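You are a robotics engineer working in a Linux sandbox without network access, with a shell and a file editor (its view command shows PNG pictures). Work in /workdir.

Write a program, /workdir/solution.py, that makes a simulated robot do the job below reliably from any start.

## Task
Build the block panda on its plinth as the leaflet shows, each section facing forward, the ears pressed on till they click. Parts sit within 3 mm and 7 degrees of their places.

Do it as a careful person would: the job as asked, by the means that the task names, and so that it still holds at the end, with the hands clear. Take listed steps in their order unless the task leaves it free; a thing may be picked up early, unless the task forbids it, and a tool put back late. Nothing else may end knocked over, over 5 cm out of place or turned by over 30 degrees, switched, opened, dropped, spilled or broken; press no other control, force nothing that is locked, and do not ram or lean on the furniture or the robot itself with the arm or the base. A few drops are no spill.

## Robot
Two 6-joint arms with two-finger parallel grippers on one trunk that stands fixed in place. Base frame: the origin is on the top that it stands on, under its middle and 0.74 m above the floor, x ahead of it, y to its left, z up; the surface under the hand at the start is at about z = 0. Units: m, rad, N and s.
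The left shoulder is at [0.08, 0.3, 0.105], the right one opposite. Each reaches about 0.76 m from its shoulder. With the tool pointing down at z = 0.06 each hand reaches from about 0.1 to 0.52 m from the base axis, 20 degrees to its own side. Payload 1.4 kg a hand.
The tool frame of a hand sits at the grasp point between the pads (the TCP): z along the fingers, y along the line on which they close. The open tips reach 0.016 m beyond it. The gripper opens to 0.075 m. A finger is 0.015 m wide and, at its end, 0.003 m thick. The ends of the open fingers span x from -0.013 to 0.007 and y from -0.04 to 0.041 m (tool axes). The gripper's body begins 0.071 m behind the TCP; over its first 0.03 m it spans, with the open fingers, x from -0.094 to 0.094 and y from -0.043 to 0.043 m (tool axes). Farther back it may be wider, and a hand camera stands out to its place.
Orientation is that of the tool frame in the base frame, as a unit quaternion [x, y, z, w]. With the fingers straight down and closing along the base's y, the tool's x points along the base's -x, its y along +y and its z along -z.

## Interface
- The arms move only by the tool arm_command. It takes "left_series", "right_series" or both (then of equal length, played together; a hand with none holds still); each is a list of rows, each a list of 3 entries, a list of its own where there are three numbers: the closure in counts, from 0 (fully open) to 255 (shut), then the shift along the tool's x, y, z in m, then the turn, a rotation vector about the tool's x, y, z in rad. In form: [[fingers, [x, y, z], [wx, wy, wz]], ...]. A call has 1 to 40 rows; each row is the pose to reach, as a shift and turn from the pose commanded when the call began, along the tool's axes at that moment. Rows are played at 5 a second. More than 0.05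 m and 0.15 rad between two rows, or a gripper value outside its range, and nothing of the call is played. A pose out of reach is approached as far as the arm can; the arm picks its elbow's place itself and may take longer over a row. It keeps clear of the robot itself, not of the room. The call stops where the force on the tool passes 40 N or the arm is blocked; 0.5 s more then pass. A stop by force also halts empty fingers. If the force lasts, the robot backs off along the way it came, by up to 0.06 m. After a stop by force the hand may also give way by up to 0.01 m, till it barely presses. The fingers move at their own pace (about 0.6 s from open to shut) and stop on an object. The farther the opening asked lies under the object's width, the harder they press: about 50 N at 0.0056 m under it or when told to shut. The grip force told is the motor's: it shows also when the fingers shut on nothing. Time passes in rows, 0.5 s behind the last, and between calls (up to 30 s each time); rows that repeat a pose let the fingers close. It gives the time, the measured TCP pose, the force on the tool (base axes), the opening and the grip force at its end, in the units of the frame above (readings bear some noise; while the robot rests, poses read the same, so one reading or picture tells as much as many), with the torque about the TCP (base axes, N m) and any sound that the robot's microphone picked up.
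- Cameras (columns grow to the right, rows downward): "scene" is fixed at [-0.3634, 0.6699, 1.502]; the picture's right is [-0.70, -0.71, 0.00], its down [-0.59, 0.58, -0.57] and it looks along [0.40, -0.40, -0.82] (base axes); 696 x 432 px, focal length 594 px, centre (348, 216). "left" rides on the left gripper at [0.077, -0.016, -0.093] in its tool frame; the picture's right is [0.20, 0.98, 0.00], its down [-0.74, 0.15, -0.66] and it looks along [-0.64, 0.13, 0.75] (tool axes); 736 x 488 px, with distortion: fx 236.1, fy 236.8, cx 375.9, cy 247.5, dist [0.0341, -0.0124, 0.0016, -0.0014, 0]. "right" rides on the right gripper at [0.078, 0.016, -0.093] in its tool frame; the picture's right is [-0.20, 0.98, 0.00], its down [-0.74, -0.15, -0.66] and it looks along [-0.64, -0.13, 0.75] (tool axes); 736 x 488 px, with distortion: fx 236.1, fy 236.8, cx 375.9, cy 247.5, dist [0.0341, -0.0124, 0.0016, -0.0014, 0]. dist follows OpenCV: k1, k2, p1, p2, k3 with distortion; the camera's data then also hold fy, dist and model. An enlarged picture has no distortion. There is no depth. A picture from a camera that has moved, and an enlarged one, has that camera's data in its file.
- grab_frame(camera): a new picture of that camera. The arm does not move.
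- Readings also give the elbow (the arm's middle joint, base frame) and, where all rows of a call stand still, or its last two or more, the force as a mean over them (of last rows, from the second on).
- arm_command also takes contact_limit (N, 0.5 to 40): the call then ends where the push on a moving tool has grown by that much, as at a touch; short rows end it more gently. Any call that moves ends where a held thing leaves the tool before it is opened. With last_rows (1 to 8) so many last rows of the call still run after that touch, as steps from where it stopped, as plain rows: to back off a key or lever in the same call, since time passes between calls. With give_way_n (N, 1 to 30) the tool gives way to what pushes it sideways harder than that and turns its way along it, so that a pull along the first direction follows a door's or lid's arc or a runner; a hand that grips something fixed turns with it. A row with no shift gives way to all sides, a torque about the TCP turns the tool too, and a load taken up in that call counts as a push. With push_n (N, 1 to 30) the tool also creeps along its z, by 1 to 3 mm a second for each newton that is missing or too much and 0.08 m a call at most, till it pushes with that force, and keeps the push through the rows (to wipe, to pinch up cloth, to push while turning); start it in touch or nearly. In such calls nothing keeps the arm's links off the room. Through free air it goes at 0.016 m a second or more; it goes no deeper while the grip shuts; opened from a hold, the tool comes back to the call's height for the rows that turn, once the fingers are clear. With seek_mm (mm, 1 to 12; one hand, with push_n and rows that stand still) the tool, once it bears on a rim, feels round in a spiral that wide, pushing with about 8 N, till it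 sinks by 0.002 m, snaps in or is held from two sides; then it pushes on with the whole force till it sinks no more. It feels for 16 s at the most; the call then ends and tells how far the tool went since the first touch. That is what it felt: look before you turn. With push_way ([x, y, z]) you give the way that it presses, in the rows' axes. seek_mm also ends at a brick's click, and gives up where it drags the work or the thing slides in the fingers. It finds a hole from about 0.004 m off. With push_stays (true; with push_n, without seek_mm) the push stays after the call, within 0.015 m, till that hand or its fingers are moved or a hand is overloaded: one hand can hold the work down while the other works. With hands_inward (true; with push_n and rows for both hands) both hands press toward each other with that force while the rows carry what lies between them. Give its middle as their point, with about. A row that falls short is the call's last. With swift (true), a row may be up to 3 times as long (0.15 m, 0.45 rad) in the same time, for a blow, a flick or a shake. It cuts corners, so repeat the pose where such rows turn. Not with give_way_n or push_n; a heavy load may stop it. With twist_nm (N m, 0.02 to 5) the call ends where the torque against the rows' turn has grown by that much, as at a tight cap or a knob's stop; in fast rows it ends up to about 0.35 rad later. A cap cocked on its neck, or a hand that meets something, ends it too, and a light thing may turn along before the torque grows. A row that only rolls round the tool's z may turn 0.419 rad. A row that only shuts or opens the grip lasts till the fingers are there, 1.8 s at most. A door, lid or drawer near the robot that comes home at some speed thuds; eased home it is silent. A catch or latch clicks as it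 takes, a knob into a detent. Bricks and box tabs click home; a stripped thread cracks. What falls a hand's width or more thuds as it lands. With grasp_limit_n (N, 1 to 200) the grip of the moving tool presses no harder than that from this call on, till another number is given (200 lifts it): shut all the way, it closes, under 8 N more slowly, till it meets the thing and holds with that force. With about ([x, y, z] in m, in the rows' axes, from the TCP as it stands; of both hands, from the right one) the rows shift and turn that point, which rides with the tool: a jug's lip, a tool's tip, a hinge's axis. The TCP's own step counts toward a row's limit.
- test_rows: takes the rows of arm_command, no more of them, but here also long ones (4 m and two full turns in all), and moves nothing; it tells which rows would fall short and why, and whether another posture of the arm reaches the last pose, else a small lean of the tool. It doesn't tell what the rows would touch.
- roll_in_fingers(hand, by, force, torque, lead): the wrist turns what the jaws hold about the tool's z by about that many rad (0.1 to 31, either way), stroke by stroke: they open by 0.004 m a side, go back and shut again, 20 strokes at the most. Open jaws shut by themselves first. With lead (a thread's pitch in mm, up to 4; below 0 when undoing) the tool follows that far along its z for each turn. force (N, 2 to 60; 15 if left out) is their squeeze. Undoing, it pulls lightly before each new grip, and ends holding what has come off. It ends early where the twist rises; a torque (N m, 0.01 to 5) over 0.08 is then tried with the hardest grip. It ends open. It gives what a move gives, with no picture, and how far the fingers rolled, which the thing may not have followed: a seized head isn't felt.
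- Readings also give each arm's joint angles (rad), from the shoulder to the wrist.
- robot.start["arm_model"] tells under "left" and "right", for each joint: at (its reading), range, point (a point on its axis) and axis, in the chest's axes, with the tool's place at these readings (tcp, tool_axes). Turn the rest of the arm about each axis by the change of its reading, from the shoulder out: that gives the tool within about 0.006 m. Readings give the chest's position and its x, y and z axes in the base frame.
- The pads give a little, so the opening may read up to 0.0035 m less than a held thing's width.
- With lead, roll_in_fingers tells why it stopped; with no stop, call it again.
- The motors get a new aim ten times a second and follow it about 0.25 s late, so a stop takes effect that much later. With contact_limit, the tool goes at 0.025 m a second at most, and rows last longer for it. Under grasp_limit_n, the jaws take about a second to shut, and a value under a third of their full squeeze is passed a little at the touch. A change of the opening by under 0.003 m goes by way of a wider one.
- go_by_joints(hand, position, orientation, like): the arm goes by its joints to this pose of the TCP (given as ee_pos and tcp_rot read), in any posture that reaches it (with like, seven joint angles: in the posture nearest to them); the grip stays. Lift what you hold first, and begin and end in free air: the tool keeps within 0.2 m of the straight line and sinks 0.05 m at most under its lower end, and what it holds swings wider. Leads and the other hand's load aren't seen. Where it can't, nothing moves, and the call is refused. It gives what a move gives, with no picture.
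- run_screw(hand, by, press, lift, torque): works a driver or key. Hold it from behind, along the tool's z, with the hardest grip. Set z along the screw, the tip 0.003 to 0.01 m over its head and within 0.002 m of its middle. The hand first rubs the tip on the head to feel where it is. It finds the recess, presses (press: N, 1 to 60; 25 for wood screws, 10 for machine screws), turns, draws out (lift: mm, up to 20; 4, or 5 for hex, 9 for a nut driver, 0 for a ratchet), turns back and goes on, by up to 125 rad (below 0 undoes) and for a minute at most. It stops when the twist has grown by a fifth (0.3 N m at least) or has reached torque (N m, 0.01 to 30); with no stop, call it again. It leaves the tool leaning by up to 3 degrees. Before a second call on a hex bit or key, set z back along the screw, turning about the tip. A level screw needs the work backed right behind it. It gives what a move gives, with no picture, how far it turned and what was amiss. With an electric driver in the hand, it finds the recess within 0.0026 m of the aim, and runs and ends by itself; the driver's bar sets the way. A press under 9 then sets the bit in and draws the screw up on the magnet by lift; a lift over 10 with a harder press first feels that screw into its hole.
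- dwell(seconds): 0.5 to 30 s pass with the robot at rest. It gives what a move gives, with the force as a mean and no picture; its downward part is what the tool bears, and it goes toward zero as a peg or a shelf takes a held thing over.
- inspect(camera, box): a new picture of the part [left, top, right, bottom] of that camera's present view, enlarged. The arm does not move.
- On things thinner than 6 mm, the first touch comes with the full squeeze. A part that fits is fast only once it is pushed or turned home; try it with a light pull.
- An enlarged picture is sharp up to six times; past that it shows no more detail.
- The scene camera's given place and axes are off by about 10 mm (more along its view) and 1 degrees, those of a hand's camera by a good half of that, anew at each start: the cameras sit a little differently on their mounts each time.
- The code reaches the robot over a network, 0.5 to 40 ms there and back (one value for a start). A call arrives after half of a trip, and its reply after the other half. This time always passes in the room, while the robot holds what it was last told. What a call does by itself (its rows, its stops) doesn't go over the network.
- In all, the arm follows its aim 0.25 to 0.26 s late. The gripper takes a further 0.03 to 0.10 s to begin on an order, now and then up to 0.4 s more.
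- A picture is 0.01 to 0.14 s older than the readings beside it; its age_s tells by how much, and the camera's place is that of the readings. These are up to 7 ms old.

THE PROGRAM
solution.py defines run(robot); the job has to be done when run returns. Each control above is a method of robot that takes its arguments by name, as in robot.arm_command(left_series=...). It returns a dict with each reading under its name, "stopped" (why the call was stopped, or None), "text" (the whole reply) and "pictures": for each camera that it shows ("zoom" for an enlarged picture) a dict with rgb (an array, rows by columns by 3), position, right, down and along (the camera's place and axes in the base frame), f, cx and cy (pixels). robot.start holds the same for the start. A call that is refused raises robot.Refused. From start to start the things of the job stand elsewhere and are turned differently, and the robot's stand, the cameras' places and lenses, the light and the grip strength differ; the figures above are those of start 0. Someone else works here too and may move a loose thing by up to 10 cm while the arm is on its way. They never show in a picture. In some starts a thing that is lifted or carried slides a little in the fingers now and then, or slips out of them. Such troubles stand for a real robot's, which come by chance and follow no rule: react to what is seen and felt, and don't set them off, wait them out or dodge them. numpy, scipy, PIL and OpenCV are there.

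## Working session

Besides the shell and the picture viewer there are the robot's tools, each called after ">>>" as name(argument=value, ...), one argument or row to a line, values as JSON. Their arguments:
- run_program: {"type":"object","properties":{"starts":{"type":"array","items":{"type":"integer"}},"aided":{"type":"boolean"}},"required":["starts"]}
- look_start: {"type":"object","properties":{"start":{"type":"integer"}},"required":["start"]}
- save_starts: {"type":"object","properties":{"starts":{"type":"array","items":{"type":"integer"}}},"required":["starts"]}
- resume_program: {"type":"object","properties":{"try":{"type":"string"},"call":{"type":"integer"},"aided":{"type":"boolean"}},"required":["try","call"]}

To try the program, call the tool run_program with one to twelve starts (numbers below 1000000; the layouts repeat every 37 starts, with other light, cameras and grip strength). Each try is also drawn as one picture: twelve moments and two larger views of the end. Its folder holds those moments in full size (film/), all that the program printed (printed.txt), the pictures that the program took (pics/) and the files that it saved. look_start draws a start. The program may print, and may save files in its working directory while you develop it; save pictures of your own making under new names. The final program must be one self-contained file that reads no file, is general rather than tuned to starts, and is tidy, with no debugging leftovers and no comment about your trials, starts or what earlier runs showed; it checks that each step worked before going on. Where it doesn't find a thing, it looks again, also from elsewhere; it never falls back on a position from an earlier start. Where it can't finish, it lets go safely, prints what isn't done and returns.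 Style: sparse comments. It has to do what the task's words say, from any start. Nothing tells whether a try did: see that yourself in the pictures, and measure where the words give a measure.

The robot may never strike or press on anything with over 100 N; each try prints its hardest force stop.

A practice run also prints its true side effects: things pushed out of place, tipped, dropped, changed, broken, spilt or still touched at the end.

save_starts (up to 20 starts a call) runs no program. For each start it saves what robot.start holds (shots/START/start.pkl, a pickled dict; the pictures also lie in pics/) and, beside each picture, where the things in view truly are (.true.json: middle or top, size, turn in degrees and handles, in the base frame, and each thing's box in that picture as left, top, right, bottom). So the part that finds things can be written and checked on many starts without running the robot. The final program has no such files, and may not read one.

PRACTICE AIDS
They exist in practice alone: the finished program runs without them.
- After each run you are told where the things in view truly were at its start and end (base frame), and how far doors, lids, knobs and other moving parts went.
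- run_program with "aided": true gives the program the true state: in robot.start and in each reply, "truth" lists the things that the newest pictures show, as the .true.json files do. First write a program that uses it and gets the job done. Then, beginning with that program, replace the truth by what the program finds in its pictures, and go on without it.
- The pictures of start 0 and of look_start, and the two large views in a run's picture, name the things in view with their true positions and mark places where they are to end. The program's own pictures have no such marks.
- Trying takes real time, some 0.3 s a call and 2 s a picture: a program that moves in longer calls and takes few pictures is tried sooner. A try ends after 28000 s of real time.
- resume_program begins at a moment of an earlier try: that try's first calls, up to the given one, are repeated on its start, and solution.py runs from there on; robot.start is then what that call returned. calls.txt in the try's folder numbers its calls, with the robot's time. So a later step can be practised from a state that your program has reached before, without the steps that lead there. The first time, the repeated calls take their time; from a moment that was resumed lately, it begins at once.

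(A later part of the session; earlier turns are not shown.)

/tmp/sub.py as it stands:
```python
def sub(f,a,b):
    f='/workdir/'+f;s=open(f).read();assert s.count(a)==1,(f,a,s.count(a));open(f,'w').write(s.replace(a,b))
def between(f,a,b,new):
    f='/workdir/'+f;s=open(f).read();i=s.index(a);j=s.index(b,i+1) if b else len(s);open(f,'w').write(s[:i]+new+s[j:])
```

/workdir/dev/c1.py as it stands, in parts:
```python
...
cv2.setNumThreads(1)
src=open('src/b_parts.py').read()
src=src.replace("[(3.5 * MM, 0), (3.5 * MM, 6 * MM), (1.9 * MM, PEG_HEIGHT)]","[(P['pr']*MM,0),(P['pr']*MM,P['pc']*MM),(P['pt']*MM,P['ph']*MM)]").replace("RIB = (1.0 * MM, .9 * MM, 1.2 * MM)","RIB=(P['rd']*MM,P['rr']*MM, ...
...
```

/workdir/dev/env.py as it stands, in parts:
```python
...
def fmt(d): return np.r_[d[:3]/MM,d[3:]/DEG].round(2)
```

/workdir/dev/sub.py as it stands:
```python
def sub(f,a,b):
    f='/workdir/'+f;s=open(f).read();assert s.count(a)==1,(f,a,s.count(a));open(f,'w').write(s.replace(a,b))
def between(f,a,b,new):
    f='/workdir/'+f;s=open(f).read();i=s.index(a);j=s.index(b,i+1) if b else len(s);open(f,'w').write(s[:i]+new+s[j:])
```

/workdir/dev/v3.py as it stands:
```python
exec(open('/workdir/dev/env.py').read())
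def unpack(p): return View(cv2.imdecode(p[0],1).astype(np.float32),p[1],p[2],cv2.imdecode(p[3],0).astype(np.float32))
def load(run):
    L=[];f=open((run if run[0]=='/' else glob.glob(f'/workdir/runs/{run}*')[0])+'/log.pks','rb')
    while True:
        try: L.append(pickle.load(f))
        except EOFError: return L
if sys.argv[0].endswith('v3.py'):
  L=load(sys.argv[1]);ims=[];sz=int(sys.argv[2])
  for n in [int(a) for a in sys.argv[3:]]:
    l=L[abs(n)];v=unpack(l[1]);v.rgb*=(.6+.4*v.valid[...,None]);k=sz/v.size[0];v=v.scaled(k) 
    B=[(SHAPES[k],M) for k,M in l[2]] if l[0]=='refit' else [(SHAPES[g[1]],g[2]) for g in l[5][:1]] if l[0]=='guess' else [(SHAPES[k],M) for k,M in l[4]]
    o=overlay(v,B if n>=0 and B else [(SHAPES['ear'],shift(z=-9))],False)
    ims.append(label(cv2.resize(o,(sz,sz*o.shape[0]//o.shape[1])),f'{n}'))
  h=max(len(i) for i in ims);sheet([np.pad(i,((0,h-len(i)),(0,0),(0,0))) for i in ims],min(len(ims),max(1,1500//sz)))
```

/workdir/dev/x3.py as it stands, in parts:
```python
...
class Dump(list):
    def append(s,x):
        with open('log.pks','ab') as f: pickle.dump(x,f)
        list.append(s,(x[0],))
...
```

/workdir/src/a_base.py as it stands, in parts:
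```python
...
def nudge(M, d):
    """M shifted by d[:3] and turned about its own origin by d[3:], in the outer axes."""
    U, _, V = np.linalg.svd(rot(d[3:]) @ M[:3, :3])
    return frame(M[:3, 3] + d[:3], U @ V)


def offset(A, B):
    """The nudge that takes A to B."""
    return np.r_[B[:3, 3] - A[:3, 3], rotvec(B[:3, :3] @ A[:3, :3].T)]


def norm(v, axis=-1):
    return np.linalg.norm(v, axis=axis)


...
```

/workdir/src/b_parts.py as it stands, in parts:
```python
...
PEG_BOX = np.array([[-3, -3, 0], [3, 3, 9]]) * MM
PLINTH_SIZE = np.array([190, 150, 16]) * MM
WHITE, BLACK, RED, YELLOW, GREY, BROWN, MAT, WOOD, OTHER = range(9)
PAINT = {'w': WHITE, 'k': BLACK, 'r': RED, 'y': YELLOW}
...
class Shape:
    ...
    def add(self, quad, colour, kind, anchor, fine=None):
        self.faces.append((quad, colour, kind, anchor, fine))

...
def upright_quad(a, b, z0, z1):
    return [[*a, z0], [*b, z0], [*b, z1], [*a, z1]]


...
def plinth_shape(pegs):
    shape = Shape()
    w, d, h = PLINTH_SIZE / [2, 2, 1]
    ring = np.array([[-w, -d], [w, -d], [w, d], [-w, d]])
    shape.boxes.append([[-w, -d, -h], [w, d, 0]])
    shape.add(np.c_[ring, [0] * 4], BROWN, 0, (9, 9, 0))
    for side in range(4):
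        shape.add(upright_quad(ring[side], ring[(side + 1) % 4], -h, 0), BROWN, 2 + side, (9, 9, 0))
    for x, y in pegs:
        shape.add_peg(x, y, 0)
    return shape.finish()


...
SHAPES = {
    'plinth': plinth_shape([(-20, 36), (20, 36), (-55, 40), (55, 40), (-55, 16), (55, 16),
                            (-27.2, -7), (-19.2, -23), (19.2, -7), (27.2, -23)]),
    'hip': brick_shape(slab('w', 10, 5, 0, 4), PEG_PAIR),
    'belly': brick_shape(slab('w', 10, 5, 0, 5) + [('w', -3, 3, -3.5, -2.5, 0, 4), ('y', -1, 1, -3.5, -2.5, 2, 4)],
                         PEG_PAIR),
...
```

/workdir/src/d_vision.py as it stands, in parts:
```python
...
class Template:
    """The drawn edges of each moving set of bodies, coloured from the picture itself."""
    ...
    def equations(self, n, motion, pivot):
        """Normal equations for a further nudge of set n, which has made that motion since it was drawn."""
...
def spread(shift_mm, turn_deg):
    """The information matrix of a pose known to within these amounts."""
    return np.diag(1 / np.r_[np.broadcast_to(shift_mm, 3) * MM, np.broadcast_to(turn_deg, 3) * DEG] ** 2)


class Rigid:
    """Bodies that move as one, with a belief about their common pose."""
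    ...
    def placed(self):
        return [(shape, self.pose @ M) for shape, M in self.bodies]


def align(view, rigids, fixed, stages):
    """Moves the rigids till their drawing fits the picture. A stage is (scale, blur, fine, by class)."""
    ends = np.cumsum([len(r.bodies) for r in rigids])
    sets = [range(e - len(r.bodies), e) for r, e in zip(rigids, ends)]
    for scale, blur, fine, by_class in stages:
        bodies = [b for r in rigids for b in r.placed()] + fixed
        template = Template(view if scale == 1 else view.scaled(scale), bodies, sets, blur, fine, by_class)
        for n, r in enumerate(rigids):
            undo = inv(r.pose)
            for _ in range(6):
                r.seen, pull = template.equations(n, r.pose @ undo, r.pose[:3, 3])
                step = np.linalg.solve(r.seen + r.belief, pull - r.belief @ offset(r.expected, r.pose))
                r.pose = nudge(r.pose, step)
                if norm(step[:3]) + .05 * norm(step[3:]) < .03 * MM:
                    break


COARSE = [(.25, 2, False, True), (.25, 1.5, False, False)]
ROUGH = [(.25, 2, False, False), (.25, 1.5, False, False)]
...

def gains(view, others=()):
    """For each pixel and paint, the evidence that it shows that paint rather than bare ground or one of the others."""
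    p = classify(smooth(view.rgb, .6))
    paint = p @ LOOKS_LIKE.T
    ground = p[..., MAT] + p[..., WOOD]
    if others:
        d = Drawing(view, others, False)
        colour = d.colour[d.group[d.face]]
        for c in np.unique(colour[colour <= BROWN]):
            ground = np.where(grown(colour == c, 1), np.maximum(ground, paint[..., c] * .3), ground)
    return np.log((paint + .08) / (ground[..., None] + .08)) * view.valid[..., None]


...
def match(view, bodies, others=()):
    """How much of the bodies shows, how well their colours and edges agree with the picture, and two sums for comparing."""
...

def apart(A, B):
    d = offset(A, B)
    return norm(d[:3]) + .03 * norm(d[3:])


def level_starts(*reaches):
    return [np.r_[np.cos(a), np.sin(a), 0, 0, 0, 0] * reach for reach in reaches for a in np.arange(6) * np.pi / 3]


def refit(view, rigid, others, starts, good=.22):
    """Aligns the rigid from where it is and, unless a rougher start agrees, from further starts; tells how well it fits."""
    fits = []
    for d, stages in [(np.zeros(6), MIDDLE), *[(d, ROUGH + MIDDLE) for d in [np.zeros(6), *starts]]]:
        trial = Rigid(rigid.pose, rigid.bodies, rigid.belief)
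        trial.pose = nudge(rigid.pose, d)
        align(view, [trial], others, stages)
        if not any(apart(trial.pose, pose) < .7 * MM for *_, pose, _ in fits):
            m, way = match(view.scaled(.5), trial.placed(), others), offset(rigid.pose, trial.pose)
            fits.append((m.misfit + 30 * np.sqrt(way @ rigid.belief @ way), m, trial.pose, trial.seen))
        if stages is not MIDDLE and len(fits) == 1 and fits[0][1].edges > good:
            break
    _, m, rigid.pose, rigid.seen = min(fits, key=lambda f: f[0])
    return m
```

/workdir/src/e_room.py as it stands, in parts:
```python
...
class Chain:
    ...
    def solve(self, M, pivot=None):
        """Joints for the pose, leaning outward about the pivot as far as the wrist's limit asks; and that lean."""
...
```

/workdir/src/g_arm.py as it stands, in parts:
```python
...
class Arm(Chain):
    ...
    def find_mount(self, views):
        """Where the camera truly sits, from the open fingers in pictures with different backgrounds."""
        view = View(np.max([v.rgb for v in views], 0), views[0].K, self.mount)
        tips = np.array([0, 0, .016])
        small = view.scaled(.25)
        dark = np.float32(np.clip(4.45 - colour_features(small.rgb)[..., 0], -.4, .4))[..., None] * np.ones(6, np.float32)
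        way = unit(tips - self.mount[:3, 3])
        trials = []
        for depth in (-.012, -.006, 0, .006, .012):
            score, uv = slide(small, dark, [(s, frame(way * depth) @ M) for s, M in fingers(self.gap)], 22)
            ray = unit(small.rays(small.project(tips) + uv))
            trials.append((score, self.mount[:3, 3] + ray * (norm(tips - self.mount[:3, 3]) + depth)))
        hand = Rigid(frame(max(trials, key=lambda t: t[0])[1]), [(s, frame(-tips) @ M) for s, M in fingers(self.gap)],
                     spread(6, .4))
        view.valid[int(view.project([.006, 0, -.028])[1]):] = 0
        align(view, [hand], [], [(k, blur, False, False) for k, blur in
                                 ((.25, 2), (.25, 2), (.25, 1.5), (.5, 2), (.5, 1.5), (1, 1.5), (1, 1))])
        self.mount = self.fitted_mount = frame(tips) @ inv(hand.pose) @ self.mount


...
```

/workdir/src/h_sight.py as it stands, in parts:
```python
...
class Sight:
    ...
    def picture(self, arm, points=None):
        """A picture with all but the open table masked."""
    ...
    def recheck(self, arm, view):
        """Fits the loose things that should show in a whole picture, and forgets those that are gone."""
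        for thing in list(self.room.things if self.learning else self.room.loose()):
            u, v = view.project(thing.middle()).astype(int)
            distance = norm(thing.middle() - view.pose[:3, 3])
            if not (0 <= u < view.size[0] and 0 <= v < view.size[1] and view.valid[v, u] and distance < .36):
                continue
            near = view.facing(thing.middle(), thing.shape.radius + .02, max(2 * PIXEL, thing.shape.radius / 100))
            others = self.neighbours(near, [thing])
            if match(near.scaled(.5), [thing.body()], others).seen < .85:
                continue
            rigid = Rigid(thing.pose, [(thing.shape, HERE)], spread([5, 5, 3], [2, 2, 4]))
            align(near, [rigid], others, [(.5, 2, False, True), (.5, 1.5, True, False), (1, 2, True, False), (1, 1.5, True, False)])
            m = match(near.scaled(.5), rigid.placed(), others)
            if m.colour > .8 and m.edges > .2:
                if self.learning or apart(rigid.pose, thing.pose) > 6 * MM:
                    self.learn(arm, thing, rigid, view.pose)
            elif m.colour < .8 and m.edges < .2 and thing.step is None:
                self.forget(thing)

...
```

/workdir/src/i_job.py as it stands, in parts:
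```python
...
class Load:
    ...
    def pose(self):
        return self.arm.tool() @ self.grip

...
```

```bash
cd /workdir; python - <<'E'
exec(open('/workdir/dev/sub.py').read())
f='src/b_parts.py'
sub(f,"PLINTH_SIZE = np.array([190, 150, 16]) * MM\n","PLINTH_SIZE, FELT = np.array([189.4, 149.3, 16]) * MM, 4.2 * MM\n")
sub(f,"""        shape.add(upright_quad(ring[side], ring[(side + 1) % 4], -h, 0), BROWN, 2 + side, (9, 9, 0))
""","""        a, b = ring[side - 1], ring[side]
        shape.add(upright_quad(a, b, FELT - h, 0), BROWN, 2 + side, (9, 9, 0))
        shape.add(upright_quad(a * .99, b * .99, -h, FELT - h), BLACK, 2 + side, (99, 99, 0))
""")
E
cat > dev/c3.py <<'E'
exec(open('/workdir/dev/v3.py').read().split("if sys.argv")[0])
cv2.setNumThreads(1)
if not os.path.exists('/tmp/bench.pkl'):
  by=collections.defaultdict(list);rng=np.random.default_rng(0);V=[]
  for r in ('015_start0','015_start1'):
    for n,l in enumerate(load(r)):
        if l[0]=='refit' and l[3]==1 and l[2][0][0]!='plinth' and n<593: by[l[2][0][0],abs(l[1][1][0,2]-l[1][1][1,2])<1].append((r,n,l))
  for k,ls in by.items():
    for i in rng.permutation(len(ls))[:5 if k[1] else 2]:
        r_,n,l=ls[i];v=unpack(l[1]);o=[(SHAPES[a],M) for a,M in l[2][1:]];F=[]
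        for j in range(10):
            r=Rigid(l[5],[(SHAPES[k[0]],HERE)],spread(6,4));r.pose=nudge(r.pose,rng.normal(size=6)*np.r_[[.002]*3,[.02]*3]*(j>1))
            align(v,[r],o,[COARSE,ROUGH,[]][j%3]+MIDDLE*(j>0)+FINE*3);m=match(v,r.placed(),o);F.append((m.misfit,m,r.pose))
        _,m,M=min(F,key=lambda f:f[0]);V.append((r_,n,l,M,m.edges));print(k,n,round(m.edges,2),fmt(offset(l[5],M)).round(1),sum(apart(f[2],M)<.001 for f in F),flush=True)
  pickle.dump(V,open('/tmp/bench.pkl','wb'))
E
timeout 570 python dev/c3.py | awk '{printf "%s\n",$0}' | sed 's/  */ /g' | paste - - | cut -c1-170
```

```text
('hip', np.True_) 64 0.37 [-0.3 -0.1 0.3 -0.2 -0.2 0.2] 10	('hip', np.True_) 66 0.4 [-0.1 1.2 1.4 0.5 -0.1 -0.5] 10
('hip', np.True_) 67 0.25 [-0.3 1.8 0.7 1.2 -0.1 -0.3] 9	('hip', np.True_) 65 0.3 [-0.9 -1.1 0. -0.7 0.2 -0.1] 7
('hip', np.False_) 73 0.37 [-1.3 -0.8 0.4 -0.5 0.6 -0.2] 10	('hip', np.False_) 69 0.36 [-0.9 -0.2 0.3 -0. -0.6 0. ] 9
('belly', np.True_) 78 0.26 [-0.4 -0.5 -0.9 0.1 0.6 -0.6] 9	('belly', np.True_) 77 0.39 [-1.1 0.2 1.1 0. 0.5 0.1] 10
('belly', np.True_) 76 0.24 [ 0.3 1.1 0.2 0.9 -0.1 0.1] 8	('belly', np.True_) 75 0.33 [ 0.3 1.3 1.4 0.8 -0.2 -0. ] 10
('belly', np.False_) 82 0.32 [-0.5 -0.2 0.6 -0.1 0.2 -0.1] 7	('belly', np.False_) 80 0.31 [-0.6 -0.3 -0.4 -0.1 1.1 -0.1] 8
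('arm', np.True_) 133 0.43 [ 0.4 -0.3 -0.7 0. 0.4 0.2] 7	('arm', np.True_) 108 0.43 [-0.1 0.1 0.4 1.6 -0.4 1.4] 7
('arm', np.True_) 103 0.44 [ 1.6 -0. -1.5 0. 0.2 0.1] 3	('arm', np.True_) 132 0.53 [ 0.4 -0.7 0.8 -0.1 -0.3 0.1] 10
('arm', np.True_) 89 0.56 [-0.7 -0.4 0.4 -0. 0. 0.2] 8	('arm', np.False_) 95 0.4 [-0.7 0.2 0.2 -0. 0.2 0.8] 2
('arm', np.False_) 247 0.41 [-0.4 0.1 0.4 0.1 -0.1 0.3] 9	('leg', np.True_) 156 0.54 [ 1.5 -0.6 -1.5 -0.5 -1.9 0. ] 10
('leg', np.True_) 186 0.5 [ 1.6 0.4 -1.6 1.1 -1.8 0.3] 10	('leg', np.True_) 422 0.36 [-0.4 3.3 -2.7 2.2 0.5 1.2] 1
('leg', np.True_) 154 0.54 [ 1.8 -0.5 -1.6 -0.9 -1.8 -0.3] 10	('leg', np.True_) 166 0.55 [ 1. -0.1 -0.8 -0.4 -1.4 0.1] 10
('leg', np.False_) 388 0.23 [-0.3 0.4 -2.6 -2.5 0.3 0.5] 1	('leg', np.False_) 316 0.25 [ 0.2 0.1 -0. 0.9 -0.4 -0.7] 4
('foot', np.True_) 484 0.54 [-0.9 -1. 1.3 -0.4 2. 1.2] 8	('foot', np.True_) 483 0.48 [ 0.3 1.3 -0.7 3.3 -0.2 0.6] 10
('foot', np.True_) 473 0.6 [ 0.3 -0.5 0.8 2. -0.4 0.2] 10	('foot', np.True_) 472 0.49 [-1.2 4.5 -3.8 2.8 1.4 2. ] 10
('foot', np.False_) 496 0.32 [ 0.3 -0. 0.2 -0.6 -1.2 0.2] 1	('foot', np.False_) 475 0.48 [-0. -1.3 0.8 -0.5 0.1 -0. ] 10
('shoulder', np.True_) 513 0.29 [ 0.2 -1.9 -0.3 -0.5 -0.8 0.3] 10	('shoulder', np.True_) 514 0.35 [ 0.2 0.2 0.4 -0.5 -0.3 0. ] 8
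('shoulder', np.True_) 498 0.26 [-0.1 -4. -1.5 -1. -0.2 0.3] 6	('shoulder', np.True_) 503 0.27 [ 0. -3.3 -1.1 -0.9 -0.5 0.1] 9
('shoulder', np.True_) 508 0.28 [-0.1 -3.6 -1.1 -0.9 -0.1 0.3] 8	('shoulder', np.False_) 520 0.22 [-0.5 -0.1 0.3 0.1 -0.2 0. ] 7
('shoulder', np.False_) 516 0.25 [-0.3 -0.2 0.3 0.2 -0.4 -0.1] 8	('scarf', np.True_) 532 0.47 [ 0.7 1. -0.8 0.5 -0.6 -0. ] 10
('scarf', np.True_) 533 0.4 [-0.1 0.1 0.2 0.1 -0.2 0.5] 10	('scarf', np.True_) 528 0.36 [ 0.1 -0.1 0.2 -0.2 -0. -0.1] 10
('scarf', np.True_) 524 0.39 [-0.2 -0.8 -0.4 -0.6 -0.2 -0.1] 10	('scarf', np.True_) 529 0.26 [ 0.7 0.6 0.6 -0.5 -1.3 0. ] 10
('scarf', np.False_) 537 0.37 [-0.4 -0. 0.4 -0. -0.4 0.1] 10	('scarf', np.False_) 541 0.37 [-0.6 0. 0.4 0.2 0.2 0.1] 10
('snout', np.True_) 553 0.36 [-0.8 -0.7 1. -0.2 0.2 0.1] 10	('snout', np.True_) 551 0.39 [-0.6 0.8 0.7 -0.1 0.6 -0.2] 10
('snout', np.True_) 552 0.27 [-0.3 0.4 0.6 -0. -0.3 -0.2] 9	('snout', np.True_) 555 0.43 [-1. -0.5 0.9 -0.2 0.5 0.1] 10
('snout', np.True_) 545 0.29 [ 0. 1.5 0.8 -0. -0.4 0.1] 10	('snout', np.False_) 564 0.35 [-1. 0.1 0.5 -0.1 0.6 0.1] 10
('snout', np.False_) 560 0.29 [-0.8 -0.1 -0.1 -0.2 0.7 0. ] 9	('eyes', np.True_) 567 0.27 [ 0. 0.7 0.1 0.2 -0.1 -0.2] 8
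('eyes', np.True_) 566 0.35 [ 0.4 0.9 0.9 0.4 -0.3 -0. ] 10	('eyes', np.False_) 573 0.27 [-0.2 -0.2 0.2 -0.2 0.1 -0.1] 9
('eyes', np.False_) 575 0.36 [-1.2 -0.7 0.3 -1.2 0.8 -0.2] 9	('head', np.True_) 578 0.35 [-0. 0.5 0. 0.9 0.1 0.2] 10
('head', np.True_) 581 0.35 [ 0.2 0.9 0.9 0.4 0. -0.1] 10	('head', np.True_) 579 0.39 [-0.2 -1.2 1.5 -0.4 0.2 0.1] 10
('head', np.True_) 582 0.25 [ 0.3 0.8 0.4 -0. -0.4 0.2] 9	('head', np.True_) 577 0.42 [-0.2 0.3 0.8 0.4 0.1 -0. ] 10
('head', np.False_) 586 0.27 [-0.6 -0.1 0.4 -0. 0.2 -0. ] 6	('head', np.False_) 590 0.29 [-0.4 -0.2 0.1 -0.4 0.3 0.1] 10
('ear', np.True_) 592 0.49 [-0.9 0.5 0. -0.2 0.2 0.4] 1	
```

```bash
cd /workdir; ls -la /tmp/bench.pkl; cat > dev/c4.py <<'E'
exec(open('/workdir/dev/v3.py').read().split("if sys.argv")[0])
cv2.setNumThreads(1)
V=pickle.load(open('/tmp/bench.pkl','rb'))
M0=[(.5,1.5,False,False)];F15=[(1,1.5,True,False)];F1=[(1,1,True,False)];M1=[(.5,1,True,False)];F2=[(1,2.5,True,False)]
S={'mid+fine':MIDDLE+FINE,'rough+mid+fine':ROUGH+MIDDLE+FINE,'coarse+mid+fine':COARSE+MIDDLE+FINE,'fine':FINE,'mid+fine2':MIDDLE+FINE*2,'m15,m1,f':MIDDLE[1:]+M1+FINE,'f2,f15,f1,f1':F2+F15+F1*2,'rough+m1+f':ROUGH+MIDDLE[1:]+M1*2+FINE+F1}
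for name in list(S)[int(sys.argv[1])::2]:
    rng=np.random.default_rng(0);E=[];t=time.time()
    for r_,n,l,M,e in V:
        if e<.24: continue
        v=unpack(l[1]);o=[(SHAPES[a],P) for a,P in l[2][1:]];row=[]
        for size in (0,.002):
            r=Rigid(M,[(SHAPES[l[2][0][0]],HERE)],spread(6,3));r.pose=nudge(M,rng.normal(size=6)*np.r_[[size]*3,[size*10]*3]);align(v,[r],o,S[name]);row.append(apart(r.pose,M)/MM)
        E.append(row)
    E=np.array(E);print(name,'%.2fs'%((time.time()-t)/E.size),'median',np.median(E,0).round(2),'>1mm',(E>1).mean(0).round(2),'>2.5',(E>2.5).mean(0).round(2),flush=True)
E
(timeout 570 python dev/c4.py 0 > /tmp/o0.txt 2>&1 & timeout 570 python dev/c4.py 1 > /tmp/o1.txt 2>&1; wait); cat /tmp/o0.txt /tmp/o1.txt
```

```text
-rw-r--r-- 1 agent agent 7056591 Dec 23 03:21 /tmp/bench.pkl
mid+fine 0.18s median [0.12 0.59] >1mm [0.13 0.47] >2.5 [0.02 0.27]
coarse+mid+fine 0.20s median [0.2  0.18] >1mm [0.29 0.29] >2.5 [0.1  0.11]
mid+fine2 0.31s median [0.03 0.25] >1mm [0.03 0.34] >2.5 [0.02 0.26]
f2,f15,f1,f1 0.25s median [0.04 0.9 ] >1mm [0.   0.48] >2.5 [0.   0.32]
rough+mid+fine 0.20s median [0.23 0.23] >1mm [0.29 0.29] >2.5 [0.19 0.19]
fine 0.13s median [0.02 2.17] >1mm [0.   0.74] >2.5 [0.   0.47]
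m15,m1,f 0.19s median [0.09 0.45] >1mm [0.06 0.4 ] >2.5 [0.   0.24]
rough+m1+f 0.29s median [0.06 0.06] >1mm [0.1  0.11] >2.5 [0.05 0.06]
```

```bash
cd /workdir; python - <<'E'
exec(open('/workdir/dev/sub.py').read())
between('src/d_vision.py','def align(','COARSE =','''def apart(A, B):
    d = offset(A, B)
    return norm(d[:3]) + .03 * norm(d[3:])


def align(view, rigids, fixed, stages):
    """Moves the rigids till their drawing fits the picture. A stage is (scale, blur, fine, by class, most rounds)."""
    ends = np.cumsum([len(r.bodies) for r in rigids])
    sets = [range(e - len(r.bodies), e) for r, e in zip(rigids, ends)]
    for scale, blur, fine, by_class, rounds in stages:
        scaled = view if scale == 1 else view.scaled(scale)
        for _ in range(rounds):
            drawn = [r.pose for r in rigids]
            template = Template(scaled, [b for r in rigids for b in r.placed()] + fixed, sets, blur, fine, by_class)
            for n, r in enumerate(rigids):
                for _ in range(6):
                    r.seen, pull = template.equations(n, r.pose @ inv(drawn[n]), r.pose[:3, 3])
                    step = np.linalg.solve(r.seen + r.belief, pull - r.belief @ offset(r.expected, r.pose))
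                    r.pose = nudge(r.pose, step)
                    if norm(step[:3]) + .05 * norm(step[3:]) < .03 * MM:
                        break
            if all(apart(r.pose, pose) < .15 * MM * blur / scale for r, pose in zip(rigids, drawn)):
                break


''')
between('src/d_vision.py','COARSE =','def gains','''COARSE = [(.25, 2, False, True, 1), (.25, 1.5, False, False, 1)]
ROUGH = [(.25, 2, False, False, 1), (.25, 1.5, False, False, 2)]
MIDDLE = [(.5, 1.5, True, False, 2), (.5, 1, True, False, 3)]
FINE = [(1, 1.5, True, False, 2), (1, 1, True, False, 3)]


''')
s=open('src/d_vision.py').read();i=s.rindex("def apart");j=s.index("def level_starts");open('src/d_vision.py','w').write(s[:i]+s[j:])
sub('src/g_arm.py',"(k, blur, False, False) for","(k, blur, False, False, 1) for")
sub('src/h_sight.py',"[(.5, 2, False, True), (.5, 1.5, True, False), (1, 2, True, False), (1, 1.5, True, False)]","[(.5, 2, False, True, 1), (.5, 1.5, True, False, 2), (1, 1.5, True, False, 2), (1, 1, True, False, 2)]")
s=open('dev/c4.py').read();i=s.index("M0=");j=s.index("for name")
open('dev/c4.py','w').write(s[:i]+"""R1=[(.25,1,False,False,3)];R2=[(.25,1,True,False,3)]
S={'mid+fine':MIDDLE+FINE,'rough+mid+fine':ROUGH+MIDDLE+FINE,'coarse+mid+fine':COARSE+MIDDLE+FINE,'r1':R1+MIDDLE+FINE,'rough+r1':ROUGH+R1+MIDDLE+FINE,'coarse+r1':COARSE+R1+MIDDLE+FINE,'rough+r2':ROUGH+R2+MIDDLE+FINE,'rough r1 m1 f1':ROUGH+R1+MIDDLE[1:]+FINE[1:]}
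"""+s[j:].replace("(0,.002)","(0,.002,.003)"))
E
(timeout 570 python dev/c4.py 0 > /tmp/o0.txt 2>&1 & timeout 570 python dev/c4.py 1 > /tmp/o1.txt 2>&1; wait); cat /tmp/o0.txt /tmp/o1.txt
```

```text
mid+fine 0.35s median [0.06 0.07 0.11] >1mm [0.02 0.21 0.31] >2.5 [0.   0.11 0.26]
coarse+mid+fine 0.37s median [0.06 0.05 0.06] >1mm [0.03 0.06 0.06] >2.5 [0.03 0.05 0.06]
rough+r1 0.41s median [0.05 0.06 0.06] >1mm [0.05 0.03 0.11] >2.5 [0.02 0.02 0.1 ]
rough+r2 0.43s median [0.05 0.05 0.06] >1mm [0.06 0.08 0.15] >2.5 [0.03 0.05 0.11]
rough+mid+fine 0.37s median [0.05 0.05 0.06] >1mm [0.08 0.05 0.15] >2.5 [0.02 0.05 0.11]
r1 0.36s median [0.06 0.05 0.06] >1mm [0.02 0.05 0.15] >2.5 [0.   0.   0.11]
coarse+r1 0.41s median [0.05 0.05 0.05] >1mm [0.05 0.05 0.06] >2.5 [0.03 0.03 0.03]
rough r1 m1 f1 0.29s median [0.07 0.07 0.07] >1mm [0.06 0.06 0.13] >2.5 [0.03 0.02 0.1 ]
```

```bash
cd /workdir; ls; wc -l src/*.py dev/*.py; cat solution.py; cat src/a_base.py src/b_parts.py
```

```text
dev
m.png
pics
runs
shots
solution.py
src
start0
    88 src/a_base.py
   165 src/b_parts.py
    61 src/c_arm.py
   398 src/d_vision.py
   215 src/e_room.py
   282 src/f_plan.py
   180 src/g_arm.py
   446 src/h_sight.py
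   316 src/i_job.py
    40 dev/c1.py
    22 dev/c2.py
    15 dev/c3.py
    14 dev/c4.py
    25 dev/env.py
     3 dev/f1.py
    61 dev/fake.py
    28 dev/gmm.py
    45 dev/kin.py
    36 dev/labels.py
     5 dev/lay.py
    35 dev/lib.py
    19 dev/show.py
     4 dev/sub.py
    11 dev/t1.py
     6 dev/t10.py
    24 dev/t11.py
    35 dev/t12.py
    16 dev/t13.py
    27 dev/t2.py
    16 dev/t3.py
    29 dev/t4.py
    36 dev/t5.py
    14 dev/t6.py
    14 dev/t7.py
    16 dev/t8.py
    11 dev/t9.py
    10 dev/v1.py
     7 dev/v2.py
    15 dev/v3.py
     7 dev/v4.py
     9 dev/x1.py
    41 dev/x2.py
    53 dev/x3.py
  2900 total
LAST=15;RESUME=None;exec(open('/workdir/dev/env.py').read());exec(open('/workdir/dev/x3.py').read())
"""Builds the block panda on its plinth, guided by the two hand cameras."""
import collections
import functools
import itertools

import cv2
import numpy as np
from scipy.sparse.csgraph import dijkstra
from scipy.spatial.transform import Rotation

MM = 1e-3
DEG = np.pi / 180


# ---------------------------------------------------------------- geometry

def rot(v):
    return cv2.Rodrigues(np.asarray(v, float))[0]


def rotvec(R):
    return Rotation.from_matrix(R[:3, :3]).as_rotvec()


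def frame(p=(0, 0, 0), R=np.eye(3)):
    M = np.eye(4)
    M[:3, :3], M[:3, 3] = R, p
    return M


def shift(x=0., y=0., z=0.):
    return frame((x, y, z))


def turn(axis, angle):
    c, s = np.cos(angle), np.sin(angle)
    i, j = (axis + 1) % 3, (axis + 2) % 3
    M = np.eye(4)
    M[i, i], M[i, j], M[j, i], M[j, j] = c, -s, s, c
    return M


def inv(M):
    return frame(-M[:3, :3].T @ M[:3, 3], M[:3, :3].T)


def apply(M, P):
    """Points moved by one pose, or by each of an array of poses."""
    if M.ndim > 2:
        return P @ M[..., :3, :3].swapaxes(-1, -2) + M[..., None, :3, 3]
    return np.asarray(P) @ M[:3, :3].T + M[:3, 3]


def nudge(M, d):
    """M shifted by d[:3] and turned about its own origin by d[3:], in the outer axes."""
    U, _, V = np.linalg.svd(rot(d[3:]) @ M[:3, :3])
    return frame(M[:3, 3] + d[:3], U @ V)


def offset(A, B):
    """The nudge that takes A to B."""
    return np.r_[B[:3, 3] - A[:3, 3], rotvec(B[:3, :3] @ A[:3, :3].T)]


def norm(v, axis=-1):
    return np.linalg.norm(v, axis=axis)


def unit(v):
    return np.asarray(v, float) / norm(v)


def heading(M):
    return np.arctan2(M[1, 0] - M[0, 1], M[0, 0] + M[1, 1])


def corners(lo, hi):
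    return np.array(list(itertools.product(*zip(lo, hi))), float)


def spaced(a, b, step):
    return np.linspace(a, b, int(np.ceil(np.max(abs(np.subtract(b, a))) / step - 1e-6)) + 1)


def skin(lo, hi, step):
    """Points all over the outside of a box."""
    P = np.array(list(itertools.product(*[spaced(a, b, step) for a, b in zip(lo, hi)])))
    return P[(np.isclose(P, lo) | np.isclose(P, hi)).any(1)]
# ---------------------------------------------------------------- the kit
# A part's frame: origin under the middle of its main block, -y to its front, z up.

CELL = np.array([8, 8, 6]) * MM
PEG_HEIGHT = 9 * MM
PEG_BOX = np.array([[-3, -3, 0], [3, 3, 9]]) * MM
PLINTH_SIZE, FELT = np.array([189.4, 149.3, 16]) * MM, 4.2 * MM
WHITE, BLACK, RED, YELLOW, GREY, BROWN, MAT, WOOD, OTHER = range(9)
PAINT = {'w': WHITE, 'k': BLACK, 'r': RED, 'y': YELLOW}
RIB = 1 * MM  # how far the ribs stand out, and half their width
SEAM = np.array([.25, -.1]) * MM  # how far a brick's underside and top are from those of its cell


class Shape:
    """Quads for drawing, and boxes for keeping clear."""

    def __init__(self):
        self.faces, self.boxes, self.pegs = [], [], []

    def add(self, quad, colour, kind, anchor, fine=None):
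        self.faces.append((quad, colour, kind, anchor, fine))

    def add_knob(self, x, y, z, rings, colour, fine=None):
        a = np.arange(13) * np.pi / 6
        loops = [np.c_[x + r * np.cos(a), y + r * np.sin(a), np.full(13, z + h)] for r, h in rings]
        at = (x, y, z + CELL[2] / 2)
        for level, (lo, hi) in enumerate(zip(loops, loops[1:])):
            for i in range(12):
                self.add([lo[i], lo[i + 1], hi[i + 1], hi[i]], colour, 18 + level * 4 + i // 3, at, fine)
        top = loops[-1]
        for i in range(5):
            self.add([top[i], top[i + 1], top[10 - i], top[11 - i]], colour, 26, at, fine)

    def add_peg(self, x, y, z):
        self.pegs.append([x * MM, y * MM, z])
        self.add_knob(x * MM, y * MM, z, [(3.5 * MM, 0), (3.5 * MM, 6.4 * MM), (2 * MM, PEG_HEIGHT)], GREY)

    def finish(self):
        self.detail = []
        for fine in (False, True):
            quads, colour, kind, anchor, _ = map(np.array, zip(*[f for f in self.faces if f[4] in (None, fine)]))
            normal = np.cross(quads[:, 2] - quads[:, 0], quads[:, 3] - quads[:, 1])
            groups, group = np.unique(colour * 32 + kind, return_inverse=True)
            self.detail.append(dict(quads=quads, normal=normal / norm(normal)[:, None], anchor=anchor,
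                                    group=group, colour=groups // 32, kind=groups % 32))
        self.boxes, self.pegs = np.array(self.boxes), np.array(self.pegs).reshape(-1, 3)
        self.lo, self.hi = self.boxes[:, 0].min(0), self.boxes[:, 1].max(0)
        self.hull = np.array([*self.boxes, *[p + PEG_BOX for p in self.pegs]])
        self.corners = np.concatenate([corners(*box) for box in self.hull])
        self.middle = (self.lo + self.hi) / 2
        self.radius = norm(self.hi - self.lo) / 2
        return self


def upright_quad(a, b, z0, z1):
    return [[*a, z0], [*b, z0], [*b, z1], [*a, z1]]


def brick_shape(blocks, pegs=(), studs_from=None):
    """Blocks are (paint, x0, x1, y0, y1, z0, z1) in cells; a later one paints over an earlier one."""
    shape, cells = Shape(), {}
    for paint, *span in blocks:
        lo, hi = np.array(span[::2], float), np.array(span[1::2], float)
        new = list(itertools.product(*[np.arange(a + .5, b) for a, b in zip(lo, hi)]))
        if any(c not in cells for c in new):
            shape.boxes.append([lo * CELL, hi * CELL])
        cells.update(dict.fromkeys(new, PAINT[paint]))
    height = max(c[2] for c in cells) + .5
    for (i, j, k), colour in cells.items():
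        x, y, z = np.array([i, j, k]) * CELL
        z0, z1 = z + np.array([-.5, .5]) * CELL[2] + SEAM * [(i, j, k - 1) not in cells, 1]
        ring = np.array([[-4, -4], [4, -4], [4, 4], [-4, 4]]) * MM + [x, y]
        if (i, j, k + 1) not in cells:
            shape.add(np.c_[ring, [z1] * 4], colour, 0, (x, y, z))
            if k + .5 < height or studs_from:
                shape.add_knob(x, y, z1, [(2.4 * MM, 0), (2.4 * MM, 1.5 * MM)], colour, True)
        if (i, j, k - 1) not in cells:
            shape.add(np.c_[ring[::-1], [z0] * 4], colour, 1, (x, y, z))
        for side, (di, dj) in enumerate([(0, -1), (1, 0), (0, 1), (-1, 0)]):
            def bare(n):
                return cells.get((i, j, n)) == colour and (i + di, j + dj, n) not in cells
            if not bare(k) or bare(k - 1):
                continue
            run = next(n for n in itertools.count(1) if not bare(k + n))
            top = z1 + (run - 1) * CELL[2]
            a, out, along = ring[side], np.array([di, dj]), np.array([-dj, di])
            shape.add(upright_quad(a, a + along * CELL[0], z0, top), colour, 2 + side, (x, y, z), False)
            line = [(0, 0)]
            for c in (2 * MM, 6 * MM):
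                line += [(c - RIB, 0), (c - RIB, RIB), (c + RIB, RIB), (c + RIB, 0)]
            line = [a + along * u + out * v for u, v in line + [(CELL[0], 0)]]
            for n, (p, q) in enumerate(zip(line, line[1:])):
                at = (x + di * CELL[0], y + dj * CELL[1], z)
                shape.add(upright_quad(p, q, z0, top), colour, 2 + side + 4 * (n % 4), at, True)
            for tooth in (line[1:5], line[5:9]):
                shape.add(np.c_[tooth, [top] * 4], colour, 0, at, True)
                shape.add(np.c_[tooth[::-1], [z0] * 4], colour, 1, at, True)
    for x, y in pegs:
        shape.add_peg(x, y, height * CELL[2])
    return shape.finish()


def plinth_shape(pegs):
    shape = Shape()
    w, d, h = PLINTH_SIZE / [2, 2, 1]
    ring = np.array([[-w, -d], [w, -d], [w, d], [-w, d]])
    shape.boxes.append([[-w, -d, -h], [w, d, 0]])
    shape.add(np.c_[ring, [0] * 4], BROWN, 0, (9, 9, 0))
    for side in range(4):
        a, b = ring[side - 1], ring[side]
        shape.add(upright_quad(a, b, FELT - h, 0), BROWN, 2 + side, (9, 9, 0))
        shape.add(upright_quad(a * .99, b * .99, -h, FELT - h), BLACK, 2 + side, (99, 99, 0))
    for x, y in pegs:
        shape.add_peg(x, y, 0)
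    return shape.finish()


def slab(paint, w, d, z0, z1):
    """A layer of w by d cells without its four corner cells."""
    return [(paint, -w / 2, w / 2, 1 - d / 2, d / 2 - 1, z0, z1), (paint, 1 - w / 2, w / 2 - 1, -d / 2, d / 2, z0, z1)]


def mirrored(*blocks):
    return [b for c, x0, x1, *rest in blocks for b in ((c, x0, x1, *rest), (c, -x1, -x0, *rest))]


PEG_PAIR = [(-20, 0), (20, 0)]
SHAPES = {
    'plinth': plinth_shape([(-20, 36), (20, 36), (-55, 40), (55, 40), (-55, 16), (55, 16),
                            (-27.2, -7), (-19.2, -23), (19.2, -7), (27.2, -23)]),
    'hip': brick_shape(slab('w', 10, 5, 0, 4), PEG_PAIR),
    'belly': brick_shape(slab('w', 10, 5, 0, 5) + [('w', -3, 3, -3.5, -2.5, 0, 4), ('y', -1, 1, -3.5, -2.5, 2, 4)],
                         PEG_PAIR),
    'arm': brick_shape([('k', -1.5, 1.5, -1, 3, 0, 9), ('k', -1.5, 1.5, -3, -1, 0, 3)]
                       + mirrored(('w', .5, 1.5, -3, -2, 0, 1))),
    'leg': brick_shape([('k', -2, 2, -3.5, 3.5, 0, 3)], [(-4, -16), (4, -16)]),
    'foot': brick_shape([('k', -2, 2, -1.5, 1.5, 0, 4), ('w', -1, 1, -1.5, -.5, 1, 3)], studs_from=True),
    'shoulder': brick_shape(slab('k', 16, 5, 0, 2) + slab('k', 14, 5, 2, 3) + slab('k', 12, 5, 3, 4), PEG_PAIR),
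    'scarf': brick_shape(slab('r', 10, 5, 0, 3) + [('r', 1, 3, -3.5, -2.5, 0, 3)], PEG_PAIR),
    'snout': brick_shape(slab('w', 10, 6, 0, 1) + slab('w', 12, 6, 1, 4) + [
        ('w', -2, 2, -4, -3, 0, 4), ('k', -1, 1, -4, -3, 3, 4), ('r', -1, 1, -4, -3, 1, 2)], [(-28, -4), (28, -4)]),
    'eyes': brick_shape(slab('w', 12, 6, 0, 4) + mirrored(
        ('k', 1, 3, -3, -2, 1, 4), ('k', 2, 4, -3, -2, 0, 3), ('w', 2, 3, -3, -2, 2, 3)), [(-20, -12), (20, -12)]),
    'head': brick_shape(slab('w', 12, 6, 0, 3) + [('y', -1, 1, -3, -2, 2, 3)],
                        [(-36, 4), (-28, 4), (28, 4), (36, 4)]),
    'ear': brick_shape([('k', -2, 2, -1.5, 1.5, 0, 3), ('k', -1, 1, -1.5, 1.5, 3, 4)], studs_from=True),
}

Step = collections.namedtuple('Step', 'kind place base aside')


def step(kind, x, y, z, base, aside=(0, 0)):
    return Step(kind, shift(x * MM, y * MM, z * MM), base, np.array([*aside, 0]) * MM)


# The leaflet: the place on the plinth's top, the step that it rests on, and the side from which it comes.
STEPS = [step('plinth', 0, 0, 0, None), step('hip', 0, 36, 0, 0), step('belly', 0, 36, 24, 1),
         step('arm', -55, 28, 0, 0, (-10, 0)), step('arm', 55, 28, 0, 0, (10, 0)),
         step('leg', -23.2, -23, 0, 0, (0, -10)), step('leg', 23.2, -23, 0, 0, (0, -10)),
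         step('foot', -23.2, -39, 18, 5), step('foot', 23.2, -39, 18, 6),
         step('shoulder', 0, 36, 54, 2), step('scarf', 0, 36, 78, 9), step('snout', 0, 32, 96, 10),
         step('eyes', 0, 32, 120, 11), step('head', 0, 32, 144, 12),
         step('ear', -32, 36, 162, 13), step('ear', 32, 36, 162, 13)]
HALF_TURN = turn(2, np.pi)
SYMMETRIC = ('hip', 'shoulder', 'ear')
```

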